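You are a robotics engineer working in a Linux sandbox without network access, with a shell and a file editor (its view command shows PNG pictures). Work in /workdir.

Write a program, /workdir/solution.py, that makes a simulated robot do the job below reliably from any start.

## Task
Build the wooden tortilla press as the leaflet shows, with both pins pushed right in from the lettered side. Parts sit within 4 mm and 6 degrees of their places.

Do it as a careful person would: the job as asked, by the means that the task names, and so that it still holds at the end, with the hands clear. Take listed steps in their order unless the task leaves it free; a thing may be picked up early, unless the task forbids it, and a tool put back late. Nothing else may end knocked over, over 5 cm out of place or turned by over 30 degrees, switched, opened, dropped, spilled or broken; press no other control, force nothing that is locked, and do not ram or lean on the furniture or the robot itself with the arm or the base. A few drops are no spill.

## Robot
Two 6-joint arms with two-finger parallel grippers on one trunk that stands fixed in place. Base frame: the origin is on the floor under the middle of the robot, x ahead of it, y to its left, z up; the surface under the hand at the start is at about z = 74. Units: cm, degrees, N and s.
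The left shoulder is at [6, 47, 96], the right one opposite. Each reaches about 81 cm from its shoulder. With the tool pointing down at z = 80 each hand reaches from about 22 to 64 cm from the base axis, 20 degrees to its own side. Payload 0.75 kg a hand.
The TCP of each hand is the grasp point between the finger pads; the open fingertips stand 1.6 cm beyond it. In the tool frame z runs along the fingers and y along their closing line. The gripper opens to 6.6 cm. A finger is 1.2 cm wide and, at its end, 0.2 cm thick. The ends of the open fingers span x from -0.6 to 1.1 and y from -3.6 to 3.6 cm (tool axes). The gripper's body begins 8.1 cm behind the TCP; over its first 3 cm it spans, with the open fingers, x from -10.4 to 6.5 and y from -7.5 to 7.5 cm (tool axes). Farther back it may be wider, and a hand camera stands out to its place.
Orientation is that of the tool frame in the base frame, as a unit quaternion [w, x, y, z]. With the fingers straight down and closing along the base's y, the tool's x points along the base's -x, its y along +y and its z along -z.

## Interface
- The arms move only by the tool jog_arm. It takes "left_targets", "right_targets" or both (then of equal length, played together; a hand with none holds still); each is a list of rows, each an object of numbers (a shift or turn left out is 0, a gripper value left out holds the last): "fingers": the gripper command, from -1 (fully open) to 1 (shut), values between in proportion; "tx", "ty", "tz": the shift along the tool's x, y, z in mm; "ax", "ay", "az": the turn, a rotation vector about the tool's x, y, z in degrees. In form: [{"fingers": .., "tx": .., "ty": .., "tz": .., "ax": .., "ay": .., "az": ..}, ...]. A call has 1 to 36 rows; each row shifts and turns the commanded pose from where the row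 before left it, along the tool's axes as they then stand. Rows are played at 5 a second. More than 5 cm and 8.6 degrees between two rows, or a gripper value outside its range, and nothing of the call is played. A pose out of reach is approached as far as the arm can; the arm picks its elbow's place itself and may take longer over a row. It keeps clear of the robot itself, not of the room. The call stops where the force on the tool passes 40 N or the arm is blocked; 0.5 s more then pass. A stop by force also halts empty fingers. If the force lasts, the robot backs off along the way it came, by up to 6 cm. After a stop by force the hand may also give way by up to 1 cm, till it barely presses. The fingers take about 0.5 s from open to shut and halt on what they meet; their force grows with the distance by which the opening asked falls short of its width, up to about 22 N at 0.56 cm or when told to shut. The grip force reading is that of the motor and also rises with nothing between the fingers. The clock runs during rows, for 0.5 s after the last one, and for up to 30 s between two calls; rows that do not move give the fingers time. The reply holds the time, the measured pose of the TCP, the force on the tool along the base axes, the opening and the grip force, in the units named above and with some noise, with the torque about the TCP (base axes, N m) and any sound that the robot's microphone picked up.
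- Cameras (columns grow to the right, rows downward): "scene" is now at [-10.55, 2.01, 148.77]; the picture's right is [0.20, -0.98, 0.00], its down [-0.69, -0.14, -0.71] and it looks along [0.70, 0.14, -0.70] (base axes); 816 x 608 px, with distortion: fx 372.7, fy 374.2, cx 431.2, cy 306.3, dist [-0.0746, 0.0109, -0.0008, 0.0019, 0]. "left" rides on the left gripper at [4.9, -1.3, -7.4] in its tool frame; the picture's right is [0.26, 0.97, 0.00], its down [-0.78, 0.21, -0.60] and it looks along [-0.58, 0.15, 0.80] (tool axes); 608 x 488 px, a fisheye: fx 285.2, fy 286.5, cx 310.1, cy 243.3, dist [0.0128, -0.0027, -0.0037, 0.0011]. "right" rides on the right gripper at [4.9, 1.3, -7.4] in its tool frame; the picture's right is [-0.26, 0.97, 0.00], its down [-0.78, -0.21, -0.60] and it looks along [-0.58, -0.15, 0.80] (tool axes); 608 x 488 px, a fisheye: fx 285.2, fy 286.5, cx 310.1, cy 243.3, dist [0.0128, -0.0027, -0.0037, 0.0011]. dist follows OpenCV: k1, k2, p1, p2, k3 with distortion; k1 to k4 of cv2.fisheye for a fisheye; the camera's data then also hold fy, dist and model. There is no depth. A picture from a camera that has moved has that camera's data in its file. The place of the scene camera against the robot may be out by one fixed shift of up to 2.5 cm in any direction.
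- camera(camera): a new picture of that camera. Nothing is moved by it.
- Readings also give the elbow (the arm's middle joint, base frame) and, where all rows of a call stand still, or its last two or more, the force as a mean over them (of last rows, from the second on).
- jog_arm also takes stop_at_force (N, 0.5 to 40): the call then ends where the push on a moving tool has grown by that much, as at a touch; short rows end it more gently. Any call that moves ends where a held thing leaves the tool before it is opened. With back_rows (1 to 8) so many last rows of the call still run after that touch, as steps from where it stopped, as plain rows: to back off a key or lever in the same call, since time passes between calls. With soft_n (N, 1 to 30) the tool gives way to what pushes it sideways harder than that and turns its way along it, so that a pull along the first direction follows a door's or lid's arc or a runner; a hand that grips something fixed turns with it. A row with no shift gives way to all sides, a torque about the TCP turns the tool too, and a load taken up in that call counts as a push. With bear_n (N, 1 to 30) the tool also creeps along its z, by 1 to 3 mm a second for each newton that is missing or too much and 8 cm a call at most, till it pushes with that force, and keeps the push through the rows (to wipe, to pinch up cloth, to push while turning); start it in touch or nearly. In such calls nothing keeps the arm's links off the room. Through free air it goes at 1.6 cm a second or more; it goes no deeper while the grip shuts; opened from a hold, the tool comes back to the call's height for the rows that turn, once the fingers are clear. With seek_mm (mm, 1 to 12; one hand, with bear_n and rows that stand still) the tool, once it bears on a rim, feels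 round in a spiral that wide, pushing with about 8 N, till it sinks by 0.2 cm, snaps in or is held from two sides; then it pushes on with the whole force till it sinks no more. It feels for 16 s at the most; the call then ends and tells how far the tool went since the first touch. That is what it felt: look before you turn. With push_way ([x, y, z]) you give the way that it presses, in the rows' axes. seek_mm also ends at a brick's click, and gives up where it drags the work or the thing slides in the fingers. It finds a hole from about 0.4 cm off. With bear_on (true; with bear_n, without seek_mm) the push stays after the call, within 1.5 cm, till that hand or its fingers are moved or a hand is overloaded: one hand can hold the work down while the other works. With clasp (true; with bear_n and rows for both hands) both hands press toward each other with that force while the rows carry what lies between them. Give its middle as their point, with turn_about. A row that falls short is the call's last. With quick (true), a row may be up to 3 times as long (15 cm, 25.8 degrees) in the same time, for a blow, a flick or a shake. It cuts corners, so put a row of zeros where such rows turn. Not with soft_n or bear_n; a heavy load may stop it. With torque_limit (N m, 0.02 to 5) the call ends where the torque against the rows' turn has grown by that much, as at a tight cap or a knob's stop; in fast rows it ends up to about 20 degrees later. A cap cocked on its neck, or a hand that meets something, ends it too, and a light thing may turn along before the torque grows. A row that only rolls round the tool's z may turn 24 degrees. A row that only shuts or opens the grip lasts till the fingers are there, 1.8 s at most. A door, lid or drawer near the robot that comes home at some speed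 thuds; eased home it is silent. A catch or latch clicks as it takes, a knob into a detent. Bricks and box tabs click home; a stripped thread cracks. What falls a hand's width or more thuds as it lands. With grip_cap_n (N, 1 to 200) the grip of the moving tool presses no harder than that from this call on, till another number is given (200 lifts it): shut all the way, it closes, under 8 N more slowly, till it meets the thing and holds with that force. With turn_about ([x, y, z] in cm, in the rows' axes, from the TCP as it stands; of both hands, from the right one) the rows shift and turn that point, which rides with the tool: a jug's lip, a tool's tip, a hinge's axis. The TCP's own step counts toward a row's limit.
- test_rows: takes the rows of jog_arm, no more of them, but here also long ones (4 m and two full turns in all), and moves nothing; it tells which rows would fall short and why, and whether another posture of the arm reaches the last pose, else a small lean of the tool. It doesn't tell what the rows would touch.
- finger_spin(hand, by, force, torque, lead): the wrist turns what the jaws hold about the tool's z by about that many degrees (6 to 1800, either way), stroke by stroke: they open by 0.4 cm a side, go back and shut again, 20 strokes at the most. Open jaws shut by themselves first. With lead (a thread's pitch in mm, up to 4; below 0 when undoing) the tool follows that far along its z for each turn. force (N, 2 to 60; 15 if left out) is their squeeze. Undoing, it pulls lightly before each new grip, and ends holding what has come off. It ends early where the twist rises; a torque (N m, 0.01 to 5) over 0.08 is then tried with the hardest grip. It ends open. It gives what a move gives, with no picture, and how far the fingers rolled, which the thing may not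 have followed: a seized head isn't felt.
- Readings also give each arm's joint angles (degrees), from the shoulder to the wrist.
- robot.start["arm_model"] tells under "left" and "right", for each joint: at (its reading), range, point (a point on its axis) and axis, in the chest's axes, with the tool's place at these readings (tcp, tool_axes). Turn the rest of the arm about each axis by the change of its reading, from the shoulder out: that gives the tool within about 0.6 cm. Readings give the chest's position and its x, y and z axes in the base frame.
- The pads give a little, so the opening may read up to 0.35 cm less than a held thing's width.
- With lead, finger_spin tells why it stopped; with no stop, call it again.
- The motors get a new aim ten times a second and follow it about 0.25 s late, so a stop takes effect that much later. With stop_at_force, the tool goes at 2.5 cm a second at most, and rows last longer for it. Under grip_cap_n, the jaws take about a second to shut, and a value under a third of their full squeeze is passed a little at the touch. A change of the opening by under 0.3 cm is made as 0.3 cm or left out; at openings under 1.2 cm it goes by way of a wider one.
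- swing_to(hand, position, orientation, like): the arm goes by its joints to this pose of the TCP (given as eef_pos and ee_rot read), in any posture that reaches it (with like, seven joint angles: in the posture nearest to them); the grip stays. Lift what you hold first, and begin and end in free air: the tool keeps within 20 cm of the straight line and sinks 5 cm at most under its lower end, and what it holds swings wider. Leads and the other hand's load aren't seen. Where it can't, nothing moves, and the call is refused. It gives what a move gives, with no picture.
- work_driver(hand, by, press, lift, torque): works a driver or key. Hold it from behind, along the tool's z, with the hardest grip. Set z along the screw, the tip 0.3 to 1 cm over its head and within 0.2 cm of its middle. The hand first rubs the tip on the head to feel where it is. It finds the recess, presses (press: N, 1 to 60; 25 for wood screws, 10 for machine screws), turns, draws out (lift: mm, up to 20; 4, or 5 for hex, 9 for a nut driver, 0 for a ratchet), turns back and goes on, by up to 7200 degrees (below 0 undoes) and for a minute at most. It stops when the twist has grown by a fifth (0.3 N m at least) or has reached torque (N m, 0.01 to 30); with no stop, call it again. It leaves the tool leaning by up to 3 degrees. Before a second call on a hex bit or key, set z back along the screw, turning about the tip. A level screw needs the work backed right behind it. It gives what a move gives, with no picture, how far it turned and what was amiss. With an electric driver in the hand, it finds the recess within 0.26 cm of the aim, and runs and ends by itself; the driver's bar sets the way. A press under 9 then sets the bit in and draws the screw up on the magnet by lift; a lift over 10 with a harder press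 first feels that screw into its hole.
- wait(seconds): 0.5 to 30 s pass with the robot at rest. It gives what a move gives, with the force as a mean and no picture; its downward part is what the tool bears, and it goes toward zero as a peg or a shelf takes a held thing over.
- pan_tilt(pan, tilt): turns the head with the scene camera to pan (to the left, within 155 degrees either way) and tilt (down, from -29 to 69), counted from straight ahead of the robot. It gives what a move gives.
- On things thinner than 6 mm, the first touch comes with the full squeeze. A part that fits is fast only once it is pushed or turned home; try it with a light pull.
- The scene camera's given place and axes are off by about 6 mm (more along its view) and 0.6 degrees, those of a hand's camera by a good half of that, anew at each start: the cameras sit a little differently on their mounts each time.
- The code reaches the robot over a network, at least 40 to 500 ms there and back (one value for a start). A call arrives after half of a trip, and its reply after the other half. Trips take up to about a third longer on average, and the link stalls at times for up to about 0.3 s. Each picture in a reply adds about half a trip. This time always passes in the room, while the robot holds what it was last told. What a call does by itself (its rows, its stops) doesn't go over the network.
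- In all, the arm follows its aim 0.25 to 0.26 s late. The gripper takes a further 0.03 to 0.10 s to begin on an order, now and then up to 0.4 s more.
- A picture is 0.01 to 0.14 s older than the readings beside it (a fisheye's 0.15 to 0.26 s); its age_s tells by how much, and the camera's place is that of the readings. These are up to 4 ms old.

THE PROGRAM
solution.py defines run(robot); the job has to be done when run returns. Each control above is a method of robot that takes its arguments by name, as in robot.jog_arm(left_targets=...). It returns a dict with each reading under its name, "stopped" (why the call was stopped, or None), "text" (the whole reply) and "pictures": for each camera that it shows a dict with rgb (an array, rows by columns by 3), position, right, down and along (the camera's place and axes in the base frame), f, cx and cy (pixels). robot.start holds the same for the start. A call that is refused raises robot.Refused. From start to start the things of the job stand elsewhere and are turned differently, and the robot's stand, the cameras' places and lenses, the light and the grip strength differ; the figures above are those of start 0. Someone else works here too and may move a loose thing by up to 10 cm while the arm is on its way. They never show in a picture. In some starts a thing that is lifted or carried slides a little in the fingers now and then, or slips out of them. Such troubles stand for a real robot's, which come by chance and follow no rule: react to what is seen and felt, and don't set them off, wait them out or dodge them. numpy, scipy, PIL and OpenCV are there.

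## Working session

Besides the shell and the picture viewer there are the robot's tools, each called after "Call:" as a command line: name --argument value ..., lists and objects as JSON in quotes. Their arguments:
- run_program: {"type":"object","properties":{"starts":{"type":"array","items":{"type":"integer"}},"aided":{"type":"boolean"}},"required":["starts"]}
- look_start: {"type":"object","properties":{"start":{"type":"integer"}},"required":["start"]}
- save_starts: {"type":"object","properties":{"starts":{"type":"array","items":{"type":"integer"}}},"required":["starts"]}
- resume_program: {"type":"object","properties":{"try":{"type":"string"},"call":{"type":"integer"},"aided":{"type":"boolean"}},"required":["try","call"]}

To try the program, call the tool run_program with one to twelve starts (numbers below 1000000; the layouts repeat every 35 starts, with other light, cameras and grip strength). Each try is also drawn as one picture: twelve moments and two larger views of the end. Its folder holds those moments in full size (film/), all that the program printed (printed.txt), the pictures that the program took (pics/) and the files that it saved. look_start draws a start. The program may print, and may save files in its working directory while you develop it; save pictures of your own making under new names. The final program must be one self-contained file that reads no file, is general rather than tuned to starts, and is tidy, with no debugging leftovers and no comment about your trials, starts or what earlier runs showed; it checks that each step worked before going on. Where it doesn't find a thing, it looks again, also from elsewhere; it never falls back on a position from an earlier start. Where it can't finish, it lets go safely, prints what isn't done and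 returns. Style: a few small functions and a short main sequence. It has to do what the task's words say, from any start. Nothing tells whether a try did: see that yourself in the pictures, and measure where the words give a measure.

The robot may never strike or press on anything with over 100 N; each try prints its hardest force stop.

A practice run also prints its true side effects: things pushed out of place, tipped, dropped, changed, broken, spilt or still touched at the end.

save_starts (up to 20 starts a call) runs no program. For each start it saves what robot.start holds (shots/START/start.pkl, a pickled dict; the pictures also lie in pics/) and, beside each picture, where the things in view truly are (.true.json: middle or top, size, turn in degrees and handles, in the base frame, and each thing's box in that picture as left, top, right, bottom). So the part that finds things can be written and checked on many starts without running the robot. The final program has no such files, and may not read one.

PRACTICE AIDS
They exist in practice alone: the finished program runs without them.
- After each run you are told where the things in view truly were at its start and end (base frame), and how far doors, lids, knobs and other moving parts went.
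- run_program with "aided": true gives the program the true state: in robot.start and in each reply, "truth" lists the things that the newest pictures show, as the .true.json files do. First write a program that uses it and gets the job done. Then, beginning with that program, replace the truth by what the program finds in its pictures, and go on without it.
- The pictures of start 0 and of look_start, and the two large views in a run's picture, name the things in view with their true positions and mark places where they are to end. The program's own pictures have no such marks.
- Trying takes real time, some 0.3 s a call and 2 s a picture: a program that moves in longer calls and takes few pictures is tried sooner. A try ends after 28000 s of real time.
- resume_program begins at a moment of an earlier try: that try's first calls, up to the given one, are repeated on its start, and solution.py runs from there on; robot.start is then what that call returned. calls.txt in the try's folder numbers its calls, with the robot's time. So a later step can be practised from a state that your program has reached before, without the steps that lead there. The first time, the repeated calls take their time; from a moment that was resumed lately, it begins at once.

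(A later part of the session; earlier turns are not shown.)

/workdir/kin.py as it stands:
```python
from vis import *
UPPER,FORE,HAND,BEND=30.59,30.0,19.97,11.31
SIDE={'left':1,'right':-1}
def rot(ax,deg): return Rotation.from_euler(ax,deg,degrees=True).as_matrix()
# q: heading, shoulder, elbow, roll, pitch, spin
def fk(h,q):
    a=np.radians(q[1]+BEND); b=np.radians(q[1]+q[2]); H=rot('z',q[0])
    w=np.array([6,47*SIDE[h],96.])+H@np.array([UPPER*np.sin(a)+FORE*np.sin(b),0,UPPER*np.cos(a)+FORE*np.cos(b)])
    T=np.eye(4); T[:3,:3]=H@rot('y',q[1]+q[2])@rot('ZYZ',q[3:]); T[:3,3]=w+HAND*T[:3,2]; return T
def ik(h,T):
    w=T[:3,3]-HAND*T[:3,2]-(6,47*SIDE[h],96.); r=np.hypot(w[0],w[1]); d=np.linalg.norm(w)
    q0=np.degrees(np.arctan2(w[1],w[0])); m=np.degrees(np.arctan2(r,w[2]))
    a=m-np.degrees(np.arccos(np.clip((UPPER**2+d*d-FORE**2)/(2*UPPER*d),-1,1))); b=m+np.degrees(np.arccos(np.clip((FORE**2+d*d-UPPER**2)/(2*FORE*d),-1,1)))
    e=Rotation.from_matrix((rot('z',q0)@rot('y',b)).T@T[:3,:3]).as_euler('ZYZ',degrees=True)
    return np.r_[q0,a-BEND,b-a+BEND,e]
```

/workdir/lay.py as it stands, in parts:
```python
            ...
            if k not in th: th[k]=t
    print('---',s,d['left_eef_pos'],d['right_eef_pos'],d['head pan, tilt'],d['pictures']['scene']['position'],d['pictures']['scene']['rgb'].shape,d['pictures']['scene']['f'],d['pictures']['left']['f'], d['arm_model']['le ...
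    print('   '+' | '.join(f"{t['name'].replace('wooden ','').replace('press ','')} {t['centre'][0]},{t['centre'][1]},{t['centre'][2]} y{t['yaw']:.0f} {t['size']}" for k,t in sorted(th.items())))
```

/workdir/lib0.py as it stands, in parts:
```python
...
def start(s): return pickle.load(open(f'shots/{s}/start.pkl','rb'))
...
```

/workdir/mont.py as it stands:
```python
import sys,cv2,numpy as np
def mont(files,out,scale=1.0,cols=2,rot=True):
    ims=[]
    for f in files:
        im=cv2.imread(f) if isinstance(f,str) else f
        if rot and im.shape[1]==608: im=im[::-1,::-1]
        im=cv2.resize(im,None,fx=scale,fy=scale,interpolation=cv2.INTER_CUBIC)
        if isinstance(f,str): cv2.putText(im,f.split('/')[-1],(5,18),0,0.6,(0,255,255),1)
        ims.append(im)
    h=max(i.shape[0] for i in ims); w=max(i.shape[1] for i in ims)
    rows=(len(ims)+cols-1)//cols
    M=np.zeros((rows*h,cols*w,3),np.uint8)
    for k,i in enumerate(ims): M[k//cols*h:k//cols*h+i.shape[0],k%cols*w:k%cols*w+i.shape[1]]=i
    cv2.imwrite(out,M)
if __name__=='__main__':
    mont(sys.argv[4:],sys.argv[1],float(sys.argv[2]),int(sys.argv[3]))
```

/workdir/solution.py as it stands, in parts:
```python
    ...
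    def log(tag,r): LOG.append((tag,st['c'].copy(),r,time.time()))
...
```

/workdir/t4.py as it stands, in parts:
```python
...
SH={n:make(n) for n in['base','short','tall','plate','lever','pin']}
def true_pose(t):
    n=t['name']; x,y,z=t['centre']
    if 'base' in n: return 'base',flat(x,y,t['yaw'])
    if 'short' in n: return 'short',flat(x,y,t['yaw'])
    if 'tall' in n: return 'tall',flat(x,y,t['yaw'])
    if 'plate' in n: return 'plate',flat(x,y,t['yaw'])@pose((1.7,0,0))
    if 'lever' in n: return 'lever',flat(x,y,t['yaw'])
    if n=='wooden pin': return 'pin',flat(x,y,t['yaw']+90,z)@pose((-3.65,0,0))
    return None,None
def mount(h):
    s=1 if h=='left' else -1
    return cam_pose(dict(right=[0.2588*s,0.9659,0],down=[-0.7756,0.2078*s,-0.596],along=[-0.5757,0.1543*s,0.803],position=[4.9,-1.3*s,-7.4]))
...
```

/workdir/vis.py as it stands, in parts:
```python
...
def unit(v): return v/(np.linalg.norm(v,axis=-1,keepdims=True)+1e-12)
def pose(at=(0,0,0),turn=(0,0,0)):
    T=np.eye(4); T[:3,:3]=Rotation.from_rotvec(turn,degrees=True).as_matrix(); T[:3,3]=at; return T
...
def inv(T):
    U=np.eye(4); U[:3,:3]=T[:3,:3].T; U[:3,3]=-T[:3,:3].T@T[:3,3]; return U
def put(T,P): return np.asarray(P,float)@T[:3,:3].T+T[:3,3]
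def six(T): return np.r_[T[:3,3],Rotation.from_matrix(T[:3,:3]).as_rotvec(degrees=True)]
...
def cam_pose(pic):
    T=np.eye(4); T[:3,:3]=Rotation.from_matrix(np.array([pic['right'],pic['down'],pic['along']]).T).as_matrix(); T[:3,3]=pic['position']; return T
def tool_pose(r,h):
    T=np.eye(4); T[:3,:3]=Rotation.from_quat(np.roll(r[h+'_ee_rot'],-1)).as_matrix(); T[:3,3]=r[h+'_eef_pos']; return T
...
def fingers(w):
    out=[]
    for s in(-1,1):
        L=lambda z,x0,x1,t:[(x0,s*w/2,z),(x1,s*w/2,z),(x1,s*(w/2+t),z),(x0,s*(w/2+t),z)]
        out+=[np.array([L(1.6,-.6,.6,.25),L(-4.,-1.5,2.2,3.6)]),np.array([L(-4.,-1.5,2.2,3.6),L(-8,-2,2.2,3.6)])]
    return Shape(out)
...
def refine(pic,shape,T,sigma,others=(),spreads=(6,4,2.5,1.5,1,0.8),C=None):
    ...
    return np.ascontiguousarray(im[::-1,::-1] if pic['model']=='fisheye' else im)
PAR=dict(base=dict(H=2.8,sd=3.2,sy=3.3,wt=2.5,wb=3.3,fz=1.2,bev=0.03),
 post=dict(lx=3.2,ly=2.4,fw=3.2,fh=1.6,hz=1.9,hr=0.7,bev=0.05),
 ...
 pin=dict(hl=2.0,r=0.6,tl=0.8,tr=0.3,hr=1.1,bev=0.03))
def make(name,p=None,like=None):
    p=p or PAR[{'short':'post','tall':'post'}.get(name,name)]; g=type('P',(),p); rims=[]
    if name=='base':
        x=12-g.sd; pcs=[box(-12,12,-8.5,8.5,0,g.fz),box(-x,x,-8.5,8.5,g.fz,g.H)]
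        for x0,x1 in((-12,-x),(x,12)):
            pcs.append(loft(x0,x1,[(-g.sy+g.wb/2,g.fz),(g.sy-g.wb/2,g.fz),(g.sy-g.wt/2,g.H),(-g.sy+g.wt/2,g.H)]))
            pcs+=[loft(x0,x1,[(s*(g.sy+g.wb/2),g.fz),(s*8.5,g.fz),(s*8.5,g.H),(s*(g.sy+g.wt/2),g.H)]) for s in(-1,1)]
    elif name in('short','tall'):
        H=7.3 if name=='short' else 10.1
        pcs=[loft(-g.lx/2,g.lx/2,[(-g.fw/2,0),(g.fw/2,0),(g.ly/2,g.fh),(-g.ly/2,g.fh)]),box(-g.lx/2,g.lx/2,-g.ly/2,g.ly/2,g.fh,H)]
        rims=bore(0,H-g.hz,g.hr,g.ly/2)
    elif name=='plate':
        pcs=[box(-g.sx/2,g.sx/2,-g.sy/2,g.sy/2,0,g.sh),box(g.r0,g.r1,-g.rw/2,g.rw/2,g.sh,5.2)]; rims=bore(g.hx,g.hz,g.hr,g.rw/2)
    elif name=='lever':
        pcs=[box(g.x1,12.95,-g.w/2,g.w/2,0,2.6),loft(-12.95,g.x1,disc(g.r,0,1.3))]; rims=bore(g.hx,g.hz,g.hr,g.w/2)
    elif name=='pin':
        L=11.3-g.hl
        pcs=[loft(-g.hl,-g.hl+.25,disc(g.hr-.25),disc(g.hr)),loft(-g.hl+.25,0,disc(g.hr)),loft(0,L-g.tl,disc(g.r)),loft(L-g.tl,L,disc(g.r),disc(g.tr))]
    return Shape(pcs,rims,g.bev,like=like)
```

```bash
cd /workdir; python3 - <<'E'
import re
s=open('vis.py').read()
i=s.index('PAR=dict('); j=s.index('def make(')
s=s[:i]+'''PAR=dict(base=dict(H=2.8,sd=3.8,sy=3.15,wt=2.4,wb=3.4,fz=1.2,bev=0.0),
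 post=dict(lx=3.2,ly=2.2,fw=3.2,fh=1.6,hz=2.0,hr=0.69,bev=0.04),
 plate=dict(sx=16.,sy=16.,sh=2.2,rw=3.9,r0=-11.4,r1=6.,hx=-9.8,hz=3.7,hr=0.69,bev=0.12),
 lever=dict(x1=-5.8,hr=0.69,hx=11.35,hz=1.3,r=1.14,w=3.9,bev=0.03),
 pin=dict(hl=2.3,r=0.6,tl=0.7,tr=0.28,hr=1.1,bev=0.03))
'''+s[j:]
open('vis.py','w').write(s)
s=open('t4.py').read().replace("pose((-3.65,0,0))","pose((-3.35,0,0))"); open('t4.py','w').write(s)
E
cat > t6.py <<'E'
from kin import *; import pickle,sys,itertools
from t4 import mount,true_pose,SH
np.set_printoptions(suppress=True,linewidth=200,precision=2)
for s in (4,5,12):
    L=pickle.load(open(f'runs/007_start{s}/log.pkl','rb'))
    dt={}
    for a,b in zip(L,L[1:]): dt.setdefault(b[0][0],[]).append(b[3]-a[3])
    print(s,'wall',L[0][3]-1798268173,L[-1][3]-1798268173,{k:round(np.mean(v),2) for k,v in dt.items()})
h='left'; F=fingers(6.6); oth=[(F,inv(mount(h)))]
for s in (5,):
    L=pickle.load(open(f'runs/007_start{s}/log.pkl','rb')); q0=ik(h,L[0][1]); print(q0); T=None
    for tag,c,r,t in L:
        if tag=='cam':
            pic=r['pictures'][h]; C=cam_pose(pic); W=[true_pose(t)[1] for t in r['truth'] if 'base' in t['name']][0]
            T=max((refine(pic,SH['base'],pose(turn=(a,b,0))@inv(C)@W,[1,1,1,3,3,3],oth) for a,b in itertools.product((-3,0,3),repeat=2)),key=lambda v:v[1])[0] if T is None else refine(pic,SH['base'],T,[1,1,1,3,3,3],oth)[0]
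            tool=W@inv(T)@inv(mount(h)); e=six(inv(C@inv(mount(h)))@tool)
            print('      true-read joints',ik(h,tool)-ik(h,C@inv(mount(h))),'tool',e)
        else:
            M=tool_pose(r,h); print(tag,'cmd',ik(h,c)-q0,'got',ik(h,M)-q0,'xyz err',M[:3,3]-c[:3,3],'F',r[h+'_contact_force'])
E
python3 t6.py | cut -c1-175
```

```text
4 wall 55.04512906074524 206.5013701915741 {'w': np.float64(2.86), 'a': np.float64(1.08), 'c': np.float64(2.07), 'j': np.float64(1.21), 'o': np.float64(1.5), 'd': np.float64(4
5 wall 54.661465644836426 208.96311235427856 {'w': np.float64(2.56), 'a': np.float64(1.13), 'c': np.float64(2.2), 'j': np.float64(1.22), 'o': np.float64(1.25), 'd': np.float64
12 wall 57.59225344657898 213.8509178161621 {'w': np.float64(2.64), 'a': np.float64(1.17), 'c': np.float64(1.97), 'j': np.float64(1.23), 'o': np.float64(1.32), 'd': np.float64
[-50.52  20.3   92.78   3.43  52.21 -12.27]
swing cmd [0. 0. 0. 0. 0. 0.] got [-0.12  1.77  0.03 -0.21  0.3  -0.26] xyz err [-0.31  0.13 -1.55] F [5.8, -7.0, -1.4]
wait cmd [0. 0. 0. 0. 0. 0.] got [-0.12  1.7   0.17 -0.15  0.14 -0.19] xyz err [-0.31  0.15 -1.55] F [6.0, -6.6, -1.2]
wait cmd [0. 0. 0. 0. 0. 0.] got [-0.11  1.65  0.19 -0.15  0.17 -0.17] xyz err [-0.31  0.17 -1.52] F [4.9, -5.6, -1.4]
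wait cmd [0. 0. 0. 0. 0. 0.] got [-0.15  1.55  0.28 -0.05  0.08 -0.38] xyz err [-0.32  0.17 -1.48] F [3.5, -5.2, -2.4]
wait cmd [0. 0. 0. 0. 0. 0.] got [-0.14  1.52  0.27 -0.05  0.12 -0.37] xyz err [-0.32  0.18 -1.45] F [3.6, -4.8, -2.3]
all cmd [0.25 0.25 0.25 0.4  0.4  0.4 ] got [-0.05  1.55  0.4   0.58  0.47  0.24] xyz err [-0.3   0.05 -1.18] F [1.1, -1.6, -2.0]
all cmd [0.5 0.5 0.5 0.8 0.8 0.8] got [0.28 1.51 0.56 0.66 0.81 0.39] xyz err [-0.26 -0.04 -0.88] F [3.0, -4.2, 0.8]
      true-read joints [-0.2  -1.71  2.46 -1.91 -4.83 -1.89] tool [-0.39 -0.79 -0.39  2.39 -3.65 -2.87]
all cmd [0.75 0.75 0.75 1.2  1.2  1.2 ] got [0.71 1.46 1.08 0.8  0.98 1.35] xyz err [-0.24  0.05 -0.76] F [2.9, -3.9, 0.7]
all cmd [1.  1.  1.  1.6 1.6 1.6] got [0.98 1.55 0.98 1.16 1.73 1.54] xyz err [-0.17 -0.01 -0.46] F [0.8, -0.2, 0.8]
all cmd [1.25 1.25 1.25 2.   2.   2.  ] got [1.31 1.52 1.41 1.55 1.92 2.28] xyz err [-0.13  0.03 -0.31] F [-0.8, 0.6, 2.1]
      true-read joints [-1.54 -0.4   0.61 -0.15 -3.79 -4.54] tool [-0.87 -1.52 -0.19  1.21 -3.53 -3.11]
all cmd [1.5 1.5 1.5 2.4 2.4 2.4] got [1.36 1.57 1.82 2.22 2.05 2.44] xyz err [-0.18 -0.06 -0.21] F [0.4, -0.3, 1.4]
all cmd [1.75 1.75 1.75 2.8  2.8  2.8 ] got [1.75 1.89 2.02 2.62 2.38 3.08] xyz err [-0.07 -0.01 -0.24] F [0.0, 0.1, 2.1]
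all cmd [2.  2.  2.  3.2 3.2 3.2] got [1.78 2.22 2.04 3.01 2.88 2.92] xyz err [-0.14 -0.21 -0.19] F [0.2, -0.7, 2.6]
      true-read joints [-1.01 -0.09 -0.66 -2.06 -2.75 -2.95] tool [-1.25 -1.55 -0.47  2.4  -3.2  -3.23]
all cmd [1.75 1.75 1.75 2.8  2.8  2.8 ] got [1.81 2.3  2.25 3.01 2.84 2.94] xyz err [-0.17  0.36 -0.7 ] F [-1.6, 2.2, 1.7]
all cmd [1.5 1.5 1.5 2.4 2.4 2.4] got [1.66 2.27 2.26 2.66 2.57 2.45] xyz err [-0.24  0.59 -1.02] F [-2.8, 3.5, -0.8]
all cmd [1.25 1.25 1.25 2.   2.   2.  ] got [1.47 2.29 1.86 2.03 2.52 2.34] xyz err [-0.29  0.64 -1.2 ] F [-1.0, 3.1, -0.9]
      true-read joints [-0.02 -1.77  2.74 -2.11 -5.05 -1.36] tool [-0.31 -0.7  -0.27  2.44 -3.7  -2.58]
all cmd [1.  1.  1.  1.6 1.6 1.6] got [1.05 2.35 1.47 1.87 2.1  1.78] xyz err [-0.3   0.55 -1.39] F [0.1, -1.1, -2.5]
all cmd [0.75 0.75 0.75 1.2  1.2  1.2 ] got [0.93 2.28 1.34 1.04 1.63 1.1 ] xyz err [-0.35  0.58 -1.61] F [-0.1, 0.7, -3.0]
all cmd [0.5 0.5 0.5 0.8 0.8 0.8] got [0.49 2.29 1.06 1.04 1.19 0.44] xyz err [-0.37  0.54 -1.82] F [0.7, -0.6, -3.2]
      true-read joints [ 0.93 -3.6   5.44 -1.92 -5.67 -1.06] tool [ 0.67  0.3  -0.54  2.12 -3.43 -3.1 ]
all cmd [0.25 0.25 0.25 0.4  0.4  0.4 ] got [0.46 1.98 1.07 0.39 0.63 0.53] xyz err [-0.33  0.67 -1.92] F [1.2, -0.7, -3.9]
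all cmd [ 0. -0.  0.  0.  0.  0.] got [ 0.21  1.76  0.67 -0.19  0.54  0.49] xyz err [-0.37  0.66 -1.91] F [0.9, -0.9, -4.6]
all cmd [-0.25 -0.25 -0.25 -0.4  -0.4  -0.4 ] got [-0.17  1.43  0.67 -0.17  0.02 -0.5 ] xyz err [-0.41  0.71 -1.98] F [1.0, -2.0, -3.0]
      true-read joints [ 1.69 -5.86  9.36 -0.73 -7.52 -1.  ] tool [ 1.87  1.47 -0.71  1.12 -3.79 -2.97]
all cmd [-0.5 -0.5 -0.5 -0.8 -0.8 -0.8] got [-0.3   1.39  0.13 -0.78 -0.27 -0.51] xyz err [-0.3   0.65 -2.02] F [0.0, -1.3, -5.5]
all cmd [-0.75 -0.75 -0.75 -1.2  -1.2  -1.2 ] got [-0.62  1.09 -0.12 -0.95 -0.55 -1.32] xyz err [-0.3   0.67 -2.  ] F [1.4, -0.7, -4.2]
all cmd [-1.  -1.  -1.  -1.6 -1.6 -1.6] got [-0.69  0.81 -0.27 -1.69 -1.08 -1.19] xyz err [-0.25  0.7  -2.04] F [1.3, -2.5, -3.0]
      true-read joints [ -2.25  -5.67  23.35  23.14 -28.56 -22.26] tool [  4.24   1.8    3.36  -4.15 -14.12   0.74]
all cmd [-1.25 -1.25 -1.25 -2.   -2.   -2.  ] got [-1.01  0.38 -0.38 -2.14 -1.51 -1.5 ] xyz err [-0.32  0.68 -1.98] F [0.6, -1.6, -3.7]
all cmd [-1.5 -1.5 -1.5 -2.4 -2.4 -2.4] got [-1.29  0.27 -0.9  -2.42 -1.8  -2.06] xyz err [-0.24  0.6  -1.97] F [1.4, -1.4, -3.7]
all cmd [-1.75 -1.75 -1.75 -2.8  -2.8  -2.8 ] got [-1.5   0.12 -1.13 -2.81 -2.25 -2.39] xyz err [-0.2   0.61 -2.08] F [1.5, -1.9, -2.8]
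      true-read joints [ -0.33  -7.    30.03  33.96 -36.12 -28.92] tool [  5.91   3.85   3.87  -3.7  -16.6    3.63]
all cmd [-2.  -2.  -2.  -3.2 -3.2 -3.2] got [-1.86 -0.02 -1.4  -3.15 -2.82 -3.01] xyz err [-0.21  0.5  -2.16] F [1.5, -1.3, -3.5]
all cmd [-1.75 -1.75 -1.75 -2.8  -2.8  -2.8 ] got [-1.88 -0.09 -1.43 -3.14 -2.74 -3.04] xyz err [-0.33  0.09 -1.67] F [3.9, -4.7, -2.3]
all cmd [-1.5 -1.5 -1.5 -2.4 -2.4 -2.4] got [-1.61 -0.1  -1.4  -2.75 -2.69 -2.24] xyz err [-0.17 -0.09 -1.26] F [4.5, -5.6, -0.8]
      true-read joints [ -2.    -5.11  32.23  66.91 -37.44 -62.66] tool [  6.41   3.72   5.    -5.91 -19.52   3.91]
all cmd [-1.25 -1.25 -1.25 -2.   -2.   -2.  ] got [-1.31 -0.13 -1.3  -2.28 -1.87 -1.85] xyz err [-0.15 -0.02 -0.96] F [1.2, -2.5, -0.3]
all cmd [-1.  -1.  -1.  -1.6 -1.6 -1.6] got [-1.18 -0.18 -1.15 -1.86 -1.31 -1.82] xyz err [-0.22 -0.09 -0.65] F [1.2, -1.0, 0.2]
all cmd [-0.75 -0.75 -0.75 -1.2  -1.2  -1.2 ] got [-0.73 -0.11 -0.73 -1.75 -1.2  -0.89] xyz err [-0.14 -0.04 -0.57] F [1.4, -0.8, 0.7]
      true-read joints [ -3.25  -4.99  24.8   30.98 -31.31 -29.6 ] tool [  4.38   1.37   4.01  -4.73 -15.99   1.92]
all cmd [-0.5 -0.5 -0.5 -0.8 -0.8 -0.8] got [-0.68 -0.18 -0.31 -0.93 -0.97 -0.89] xyz err [-0.19 -0.07 -0.37] F [1.3, -1.1, 1.9]
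all cmd [-0.25 -0.25 -0.25 -0.4  -0.4  -0.4 ] got [-0.35  0.14 -0.35 -0.68 -0.25 -0.5 ] xyz err [-0.14 -0.08 -0.3 ] F [-0.2, 0.3, 1.6]
all cmd [ 0. -0.  0.  0.  0.  0.] got [-0.23  0.33  0.09 -0.07 -0.11  0.03] xyz err [-0.19 -0.11 -0.32] F [0.9, -1.5, 1.9]
      true-read joints [  0.49  -5.3   12.17   1.4  -14.13  -1.89] tool [ 1.79  0.78  0.59  0.86 -7.24 -1.  ]
j0 cmd [ 0.5 -0.   0.   0.   0.   0. ] got [ 0.52  0.42  0.09 -0.3  -0.13  0.38] xyz err [-0.08 -0.01 -0.4 ] F [-0.2, -0.3, 1.3]
j0 cmd [ 1. -0.  0. -0.  0.  0.] got [ 0.86  0.33  0.28 -0.15 -0.28  0.27] xyz err [-0.18 -0.04 -0.42] F [0.4, -1.2, 0.9]
j0 cmd [ 1.5 -0.   0.   0.   0.  -0. ] got [ 1.43  0.47  0.19 -0.05 -0.12  0.17] xyz err [-0.13  0.03 -0.5 ] F [-0.5, -1.4, 1.9]
j0 cmd [ 0.75  0.    0.    0.   -0.   -0.  ] got [ 0.95  0.36  0.35 -0.11  0.04  0.09] xyz err [-0.05  0.27 -0.51] F [-0.4, 0.7, -0.2]
j0 cmd [ 0. -0.  0.  0.  0.  0.] got [ 0.12  0.43  0.27  0.19  0.3  -0.16] xyz err [-0.06  0.32 -0.54] F [-0.7, 2.3, 1.3]
j0 cmd [-0.75  0.    0.   -0.   -0.    0.  ] got [-0.61  0.35  0.39  0.26  0.13 -0.2 ] xyz err [-0.03  0.34 -0.52] F [1.3, -1.5, 1.7]
j0 cmd [-1.5 -0.   0.   0.   0.   0. ] got [-1.38  0.3   0.51  0.18 -0.31 -0.18] xyz err [-0.01  0.25 -0.51] F [-0.3, 0.6, 1.5]
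j0 cmd [ 0. -0.  0.  0.  0.  0.] got [-0.    0.41  0.39 -0.06  0.08  0.21] xyz err [-0.19  0.2  -0.57] F [-1.1, 1.0, 0.5]
j1 cmd [ 0.   0.5  0.  -0.   0.   0. ] got [-0.04  0.84  0.32 -0.24  0.16  0.37] xyz err [-0.24  0.14 -0.49] F [-2.0, 1.3, 0.9]
j1 cmd [ 0.  1.  0. -0.  0.  0.] got [-0.06  1.21  0.39  0.08 -0.14 -0.21] xyz err [-0.14  0.13 -0.38] F [-2.6, 1.7, 1.2]
j1 cmd [ 0.   1.5  0.   0.   0.  -0. ] got [-0.04  2.01  0.29 -0.2   0.37  0.14] xyz err [-0.29  0.22 -0.63] F [-5.8, 5.8, -0.2]
j1 cmd [0.   0.75 0.   0.   0.   0.  ] got [-0.04  2.01  0.35  0.04  0.17  0.25] xyz err [-0.27  0.29 -1.27] F [0.8, 0.2, -1.8]
j1 cmd [ 0. -0.  0.  0.  0.  0.] got [-0.04  2.07  0.22  0.07  0.52 -0.26] xyz err [-0.33  0.39 -1.91] F [1.7, -1.5, -3.6]
j1 cmd [ 0.   -0.75  0.    0.   -0.   -0.  ] got [-0.04  1.28  0.38  0.05  0.06 -0.21] xyz err [-0.28  0.31 -1.94] F [1.6, -1.4, -3.2]
j1 cmd [ 0.  -1.5  0.  -0.   0.   0. ] got [-0.02  0.15  0.29  0.13 -0.02 -0.01] xyz err [-0.16  0.23 -1.57] F [6.8, -7.2, -0.4]
j1 cmd [ 0. -0.  0.  0.  0.  0.] got [-0.06  0.52  0.22  0.01  0.29  0.01] xyz err [-0.2   0.18 -0.59] F [-4.5, 4.2, 0.7]
j2 cmd [ 0.   0.   0.5 -0.   0.   0. ] got [-0.    0.5   0.57  0.02  0.11  0.26] xyz err [-0.08  0.1  -0.48] F [1.6, -2.1, 1.9]
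j2 cmd [ 0. -0.  1. -0. -0. -0.] got [ 0.01  0.49  1.25 -0.13 -0.11  0.33] xyz err [-0.12  0.1  -0.54] F [1.5, -2.8, 2.8]
j2 cmd [ 0.  -0.   1.5  0.   0.  -0. ] got [-0.01  0.5   1.51 -0.01 -0.04  0.1 ] xyz err [-0.04  0.02 -0.42] F [0.8, -1.0, 1.7]
j2 cmd [ 0.   -0.    0.75 -0.   -0.    0.  ] got [-0.01  0.48  1.55 -0.02 -0.07  0.22] xyz err [-0.31  0.35 -0.84] F [-4.0, 4.8, -1.3]
j2 cmd [ 0. -0.  0.  0.  0.  0.] got [-0.03  0.56  0.61  0.2   0.24  0.15] xyz err [-0.27  0.38 -0.83] F [-3.9, 4.4, 0.3]
j2 cmd [ 0.    0.   -0.75  0.   -0.   -0.  ] got [-0.01  0.52  0.35  0.04 -0.1   0.03] xyz err [-0.39  0.47 -1.06] F [-4.4, 3.6, -1.1]
j2 cmd [ 0.  -0.  -1.5  0.   0.   0. ] got [-0.04  0.52 -0.51  0.18 -0.1  -0.01] xyz err [-0.33  0.42 -1.01] F [-4.1, 4.4, -1.9]
j2 cmd [ 0. -0.  0.  0.  0.  0.] got [-0.06  0.52  0.26  0.12 -0.1  -0.06] xyz err [-0.11  0.11 -0.58] F [1.7, -1.9, 1.7]
j3 cmd [ 0.  -0.   0.   0.8  0.   0. ] got [-0.02  0.5   0.38  0.8  -0.25 -0.12] xyz err [-0.12  0.11 -0.61] F [0.9, -2.0, 2.2]
j3 cmd [ 0.  -0.   0.   1.6  0.   0. ] got [ 0.02  0.52  0.39  1.16 -0.21  0.21] xyz err [-0.21  0.08 -0.65] F [2.0, -2.5, 2.0]
j3 cmd [ 0.   0.   0.   2.4 -0.   0. ] got [-0.01  0.57  0.33  2.25 -0.18  0.12] xyz err [-0.15  0.1  -0.66] F [1.7, -2.3, 1.3]
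j3 cmd [ 0.   0.   0.   1.2 -0.  -0. ] got [-0.    0.59  0.35  1.35 -0.02 -0.02] xyz err [-0.12  0.21 -0.69] F [-2.8, 2.9, -0.3]
j3 cmd [ 0. -0.  0.  0.  0.  0.] got [-0.01  0.6   0.31  0.13  0.19 -0.05] xyz err [-0.16  0.24 -0.7 ] F [-1.5, 1.1, 1.7]
j3 cmd [ 0.  -0.   0.  -1.2  0.   0. ] got [-0.03  0.59  0.35 -0.93  0.13 -0.1 ] xyz err [-0.14  0.25 -0.7 ] F [0.8, -0.3, 0.9]
j3 cmd [ 0.  -0.   0.  -2.4  0.  -0. ] got [ 0.07  0.57  0.38 -2.24  0.13  0.16] xyz err [-0.11  0.3  -0.71] F [0.0, 0.1, 1.8]
j3 cmd [ 0. -0.  0.  0.  0.  0.] got [ 0.07  0.58  0.36 -0.61  0.21  0.41] xyz err [-0.29  0.18 -0.72] F [-2.7, 2.7, -0.7]
j4 cmd [ 0.  -0.   0.   0.   0.8  0. ] got [ 0.02  0.64  0.27 -0.38  0.61  0.25] xyz err [-0.17  0.06 -0.68] F [-1.9, 1.6, -0.7]
j4 cmd [ 0.  -0.   0.  -0.   1.6  0. ] got [ 0.06  0.6   0.35  0.    1.17 -0.04] xyz err [-0.03  0.11 -0.67] F [-1.1, 1.2, 0.5]
j4 cmd [ 0.   0.   0.  -0.   2.4  0. ] got [ 0.06  0.54  0.44 -0.09  1.91 -0.01] xyz err [-0.07  0.11 -0.67] F [-0.9, 1.7, 0.8]
j4 cmd [ 0.   0.   0.  -0.   1.2  0. ] got [ 0.04  0.61  0.33  0.14  1.67 -0.15] xyz err [-0.19  0.36 -0.73] F [-2.3, 3.2, 1.6]
j4 cmd [ 0. -0.  0.  0.  0.  0.] got [-0.02  0.65  0.23  0.21  0.38 -0.31] xyz err [-0.16  0.27 -0.71] F [-1.6, 0.9, 1.6]
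j4 cmd [ 0.  -0.   0.   0.  -1.2 -0. ] got [ 0.05  0.62  0.28 -0.   -0.71 -0.13] xyz err [-0.2   0.32 -0.74] F [-3.3, 4.6, 0.6]
j4 cmd [ 0.  -0.   0.   0.  -2.4  0. ] got [ 0.05  0.61  0.38  0.14 -2.22 -0.31] xyz err [-0.14  0.3  -0.76] F [-0.5, 1.4, 0.8]
j4 cmd [ 0. -0.  0.  0.  0.  0.] got [ 0.08  0.62  0.35 -0.06  0.16 -0.08] xyz err [-0.15  0.27 -0.74] F [-2.5, 3.0, -0.5]
j5 cmd [ 0.  -0.   0.  -0.   0.   0.8] got [ 0.05  0.64  0.32 -0.17  0.15  0.78] xyz err [-0.19  0.22 -0.74] F [-0.2, -1.6, 1.3]
j5 cmd [ 0.  -0.   0.   0.   0.   1.6] got [ 0.03  0.72  0.22 -0.25  0.31  1.69] xyz err [-0.22  0.2  -0.76] F [-0.7, 0.5, 0.7]
j5 cmd [ 0.  -0.   0.   0.  -0.   2.4] got [-0.    0.6   0.41  0.22 -0.2   1.66] xyz err [-0.09  0.2  -0.72] F [1.6, -1.7, 2.7]
j5 cmd [ 0.  -0.   0.   0.   0.   1.2] got [ 0.07  0.65  0.34  0.08 -0.12  1.29] xyz err [-0.07  0.21 -0.73] F [-0.6, -0.3, 0.5]
j5 cmd [ 0. -0.  0.  0.  0.  0.] got [ 0.05  0.66  0.29 -0.18  0.02  0.53] xyz err [-0.15  0.17 -0.73] F [-1.7, 2.3, -0.3]
j5 cmd [ 0.  -0.   0.   0.   0.  -1.2] got [ 0.08  0.66  0.34  0.12 -0.09 -1.17] xyz err [-0.06  0.23 -0.74] F [0.1, -0.6, 0.1]
j5 cmd [ 0.  -0.   0.   0.   0.  -2.4] got [ 0.03  0.67  0.29  0.01  0.26 -1.88] xyz err [-0.17  0.26 -0.75] F [-2.2, 2.9, 0.3]
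j5 cmd [ 0. -0.  0.  0.  0.  0.] got [ 0.05  0.65  0.36 -0.07 -0.02 -0.25] xyz err [-0.14  0.21 -0.75] F [0.1, 0.3, -0.4]
off cmd [1.  1.  1.  1.6 1.6 1.6] got [0.99 1.26 1.18 1.35 1.37 1.22] xyz err [-0.1  -0.01 -0.3 ] F [0.1, -0.2, 2.2]
dither cmd [ 0. -0.  0.  0.  0.  0.] got [ 0.02  1.34  0.57 -0.13 -0.01  0.08] xyz err [-0.3   0.33 -1.45] F [-0.9, 1.5, -2.5]
      true-read joints [-0.04 -1.71  2.36 -2.26 -4.65 -1.55] tool [-0.4  -0.73 -0.44  2.59 -3.51 -2.95]
off cmd [-1.  -1.  -1.  -1.6 -1.6 -1.6] got [-0.7   0.92 -0.06 -1.7  -1.55 -1.35] xyz err [-0.24  0.67 -2.21] F [0.9, -1.6, -4.2]
dither cmd [ 0. -0.  0.  0.  0.  0.] got [ 0.09  1.26  0.32  0.18 -0.08 -0.22] xyz err [-0.08  0.29 -1.24] F [-0.6, 1.2, -0.4]
      true-read joints [-0.12 -1.65  2.23 -2.12 -4.51 -1.76] tool [-0.42 -0.77 -0.45  2.51 -3.45 -2.99]
off cmd [1.  1.  1.  1.6 1.6 1.6] got [0.86 1.61 0.7  1.59 1.61 1.23] xyz err [-0.03 -0.15 -0.35] F [0.0, 0.3, 2.2]
dither cmd [ 0. -0.  0.  0.  0.  0.] got [-0.15  1.42  0.43 -0.06  0.22 -0.  ] xyz err [-0.39  0.26 -1.46] F [-1.1, 2.9, -2.9]
      true-read joints [-0.06 -1.65  2.22 -2.28 -4.43 -1.59] tool [-0.4  -0.76 -0.45  2.59 -3.38 -2.97]
```

```bash
cd /workdir; cat > t6.py <<'E'
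from kin import *; import pickle,sys,itertools
from t4 import mount,true_pose,SH
np.set_printoptions(suppress=True,linewidth=200,precision=2)
h='left'; F=fingers(6.6); oth=[(F,inv(mount(h)))]
for s in (4,5,12):
    L=pickle.load(open(f'runs/007_start{s}/log.pkl','rb')); q0=ik(h,L[0][1]); print(q0); E=None
    for tag,c,r,t in L:
        if tag=='cam':
            pic=r['pictures'][h]; C=cam_pose(pic); W=[true_pose(t)[1] for t in r['truth'] if 'base' in t['name']][0]
            T,sc,sd=max((refine(pic,SH['base'],pose(turn=(a,b,0))@inv(C)@W,[1,1,1,3,3,3],oth) for a,b in itertools.product((-3,0,3),repeat=2)),key=lambda v:v[1]) if E is None else refine(pic,SH['base'],E@inv(C)@W,[1,1,1,3,3,3],oth)
            E=T@inv(inv(C)@W)
            tool=W@inv(T)@inv(mount(h)); e=six(inv(C@inv(mount(h)))@tool)
            print('%.2f'%sc,'%.1f'%(ik(h,c)-q0)[0],'tool',e,'cam-vs-reading',six(inv(M)@C@inv(mount(h)))[:3])
        else: M=tool_pose(r,h)
    J=np.array([np.array(r[h+'_joint angles'])[[0,1,3,4,5,6]]*[-1,1,1,-1,1,-1]-ik(h,tool_pose(r,h)) for tag,c,r,t in L if tag!='cam']); print(J.mean(0),J.std(0))
    J=np.array([fk(h,np.array(r[h+'_joint angles'])[[0,1,3,4,5,6]]*[-1,1,1,-1,1,-1])[:3,3]-r[h+'_eef_pos'] for tag,c,r,t in L if tag!='cam']); print(J.mean(0),J.std(0))
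E
python3 t6.py | cut -c1-175
```

```text
[-33.83  -6.86 129.56  -2.36  42.4    7.7 ]
0.90 0.5 tool [ 0.1   0.09 -0.39 -1.86  0.99  0.69] cam-vs-reading [ 0.05 -0.01 -0.17]
0.89 1.2 tool [ 0.08  0.13 -0.44 -1.78  0.82  0.61] cam-vs-reading [ 0.13 -0.01 -0.14]
0.89 2.0 tool [ 0.13  0.19 -0.39 -1.9   0.99  0.62] cam-vs-reading [ 0.08 -0.02 -0.17]
0.88 1.2 tool [ 0.14  0.23 -0.37 -1.91  0.99  0.74] cam-vs-reading [ 0.1  -0.08 -0.18]
0.89 0.5 tool [ 0.2   0.16 -0.33 -1.95  1.26  0.76] cam-vs-reading [ 0.03 -0.04 -0.21]
0.89 -0.3 tool [ 0.15  0.09 -0.35 -1.87  0.93  0.74] cam-vs-reading [ 0.09 -0.03 -0.18]
0.90 -1.0 tool [ 0.18  0.04 -0.29 -1.87  0.93  0.81] cam-vs-reading [ 0.07 -0.02 -0.19]
0.92 -1.8 tool [ 0.23  0.09 -0.22 -1.74  0.83  0.78] cam-vs-reading [ 0.04 -0.03 -0.21]
0.92 -1.5 tool [ 0.23  0.06 -0.24 -1.72  0.75  0.84] cam-vs-reading [ 0.05 -0.03 -0.18]
0.91 -0.8 tool [ 0.03  0.01 -0.34 -1.84  0.42  0.81] cam-vs-reading [ 0.13 -0.03 -0.18]
0.89 0.0 tool [ 0.1   0.05 -0.34 -1.85  0.96  0.7 ] cam-vs-reading [ 0.11 -0.01 -0.19]
0.90 0.0 tool [ 0.13  0.09 -0.37 -1.88  1.01  0.71] cam-vs-reading [ 0.06 -0.02 -0.17]
0.91 0.0 tool [ 0.16  0.13 -0.35 -1.9   1.05  0.81] cam-vs-reading [ 0.03 -0.03 -0.16]
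0.90 0.0 tool [ 0.13  0.07 -0.34 -1.84  1.04  0.73] cam-vs-reading [ 0.07 -0.02 -0.18]
[-0.    0.09 -0.11  0.01  0.07  0.03] [0.05 0.05 0.05 0.08 0.06 0.11]
[ 0.03 -0.02  0.  ] [0.02 0.02 0.03]
[-50.52  20.3   92.78   3.43  52.21 -12.27]
0.90 0.5 tool [-0.39 -0.79 -0.39  2.39 -3.65 -2.87] cam-vs-reading [-0.06  0.11 -0.13]
0.89 1.2 tool [-0.39 -0.76 -0.36  2.51 -3.64 -2.85] cam-vs-reading [-0.04  0.09 -0.15]
0.86 2.0 tool [-0.46 -0.78 -0.37  2.56 -3.79 -2.79] cam-vs-reading [ 0.04  0.14 -0.09]
0.89 1.2 tool [-0.3  -0.7  -0.27  2.44 -3.71 -2.58] cam-vs-reading [-0.1   0.04 -0.14]
0.89 0.5 tool [-0.39 -0.76 -0.42  2.59 -3.43 -2.95] cam-vs-reading [-0.06  0.11 -0.14]
0.90 -0.3 tool [-0.4  -0.73 -0.42  2.53 -3.51 -2.91] cam-vs-reading [-0.06  0.09 -0.12]
0.87 -1.0 tool [-0.35 -0.7  -0.44  2.56 -3.34 -2.93] cam-vs-reading [-0.13  0.07 -0.22]
0.91 -1.8 tool [-0.31 -0.61 -0.39  2.59 -3.33 -2.61] cam-vs-reading [-0.15  0.03 -0.28]
0.92 -1.5 tool [-0.37 -0.66 -0.56  2.68 -3.5  -2.98] cam-vs-reading [-0.08  0.12 -0.14]
0.89 -0.7 tool [-0.48 -0.81 -0.5   2.77 -3.68 -3.13] cam-vs-reading [ 0.01  0.19 -0.15]
0.88 0.0 tool [-0.43 -0.78 -0.48  2.57 -3.62 -2.9 ] cam-vs-reading [-0.02  0.14 -0.06]
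0.91 0.0 tool [-0.4  -0.73 -0.44  2.6  -3.5  -2.95] cam-vs-reading [-0.06  0.13 -0.14]
0.89 0.0 tool [-0.43 -0.77 -0.46  2.55 -3.41 -2.99] cam-vs-reading [-0.07  0.12 -0.13]
0.91 0.0 tool [-0.4  -0.76 -0.45  2.59 -3.39 -2.96] cam-vs-reading [-0.08  0.12 -0.16]
[-0.01  0.09 -0.12  0.    0.07  0.04] [0.04 0.04 0.06 0.07 0.07 0.09]
[ 0.01 -0.03 -0.02] [0.02 0.03 0.03]
[-46.02   9.22 109.37   2.15  46.51  -7.3 ]
0.92 0.5 tool [-0.56 -0.62  0.34 -1.57 -1.55  4.07] cam-vs-reading [-0.16  0.12 -0.08]
0.90 1.2 tool [-0.77 -0.6   0.14 -1.43 -1.49  3.79] cam-vs-reading [-0.09  0.09 -0.03]
0.89 2.0 tool [-0.69 -0.58  0.19 -1.6  -1.31  3.72] cam-vs-reading [-0.15  0.12 -0.07]
0.90 1.2 tool [-0.66 -0.55  0.21 -1.56 -1.18  3.94] cam-vs-reading [-0.15  0.09 -0.08]
0.90 0.5 tool [-0.61 -0.53  0.28 -1.58 -1.05  3.92] cam-vs-reading [-0.16  0.08 -0.09]
0.92 -0.2 tool [-0.55 -0.56  0.3  -1.47 -1.28  4.08] cam-vs-reading [-0.17  0.08 -0.11]
0.88 -1.0 tool [-0.51 -0.56  0.35 -1.37 -1.19  4.15] cam-vs-reading [-0.22  0.06 -0.13]
0.90 -1.8 tool [-0.52 -0.57  0.29 -1.38 -1.17  4.18] cam-vs-reading [-0.21  0.02 -0.1 ]
0.92 -1.5 tool [-0.59 -0.74  0.24 -0.98 -1.37  3.88] cam-vs-reading [-0.13  0.13 -0.06]
0.89 -0.8 tool [-0.59 -0.62  0.26 -1.27 -1.39  4.06] cam-vs-reading [-0.16  0.08 -0.09]
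0.92 0.0 tool [-0.62 -0.6   0.24 -1.36 -1.42  4.1 ] cam-vs-reading [-0.12  0.08 -0.08]
0.92 0.0 tool [-0.58 -0.57  0.29 -1.47 -1.42  4.14] cam-vs-reading [-0.15  0.09 -0.12]
0.92 0.0 tool [-0.57 -0.58  0.29 -1.49 -1.43  4.12] cam-vs-reading [-0.15  0.1  -0.07]
0.92 0.0 tool [-0.59 -0.55  0.27 -1.49 -1.44  4.11] cam-vs-reading [-0.13  0.07 -0.07]
[-0.    0.09 -0.11 -0.01  0.08  0.06] [0.04 0.04 0.05 0.07 0.07 0.1 ]
[ 0.02 -0.03 -0.01] [0.02 0.02 0.03]
```

```bash
cd /workdir; cat > solution.py <<'E'
import sys; sys.path.insert(0,'/workdir')
import pickle,time
from kin import *
LOG=[]
DOWN=np.diag([-1.,1,-1])
def quat(T): return [float(v) for v in np.roll(Rotation.from_matrix(T[:3,:3]).as_quat(),1)]
def down(x,y,z,yaw=0,pitch=0):
    T=np.eye(4); T[:3,:3]=rot('z',yaw)@rot('y',-pitch)@DOWN; T[:3,3]=x,y,z; return T
def row(A,B):
    v=six(inv(A)@B); return dict(zip(('tx','ty','tz','ax','ay','az'),map(float,v*(10,10,10,1,1,1))))
def run(robot):
    try: main(robot)
    finally: pickle.dump(LOG,open('log.pkl','wb'))
def main(robot):
    cmd={}
    def log(tag,h,r): LOG.append((tag,h,dict(cmd),r,time.time()))
    def swing(h,q):
        T=fk(h,q); r=robot.swing_to(hand=h,position=list(map(float,T[:3,3])),orientation=quat(T)); cmd[h]=q; log('swing',h,r)
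    def go(h,q,tag,vel=1.,still=1):
        A,B=fk(h,cmd[h]),fk(h,q); d=six(inv(A)@B)
        n=int(np.ceil(max(np.linalg.norm(d[:3])/3.5,np.abs(q-cmd[h]).max()/6,np.linalg.norm(d[3:])/6.5)/vel))
        Ts=[fk(h,cmd[h]+(q-cmd[h])*s) for s in np.linspace(0,1,n+1)]
        rows=[row(a,b) for a,b in zip(Ts,Ts[1:])]+[{'tx':0}]*still; cmd[h]=q
        for i in range(0,len(rows),36): r=robot.jog_arm(**{h+'_targets':rows[i:i+36]})
        log(tag,h,r)
    park={h:ik(h,down(30,55*SIDE[h],105)) for h in SIDE}
    for h in SIDE: swing(h,park[h])
    log('scene','scene',robot.camera(camera='scene'))
    rng=np.random.default_rng(int(abs(robot.start['left_eef_pos'][0])*100))
    b=np.array([t for t in robot.start['truth'] if 'base' in t['name']][0]['centre'])
    for h in SIDE:
        k=0
        while k<6:
            T=down(rng.uniform(26,52),SIDE[h]*rng.uniform(-3,32),rng.uniform(92,96),rng.uniform(-110,110),rng.uniform(-15,40))
            q=ik(h,T); v=put(inv(T),b)-(4.9,0,-7.4)
            if q[2]<30 or q[4]<25 or q[4]>110 or abs(q[3])>70 or abs(q[5])>140 or unit(v)@unit(np.array([-.2,0,1]))<(0.9 if k<4 else 0): continue
            k+=1
            go(h,q,'big')
            st=np.array([1.5,2.5,2,2,2,2])
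            go(h,q-st,'big'); go(h,q+0.3*st,'up',0.3); go(h,q+0.45*st,'up+',0.3)
            if k<5: log('cam',h,robot.camera(camera=h))
            go(h,q-0.7*st,'dn',0.3); go(h,q-0.85*st,'dn+',0.3)
            if k<3: log('cam',h,robot.camera(camera=h))
        go(h,park[h],'big')
E
```

```text
(no output)
```

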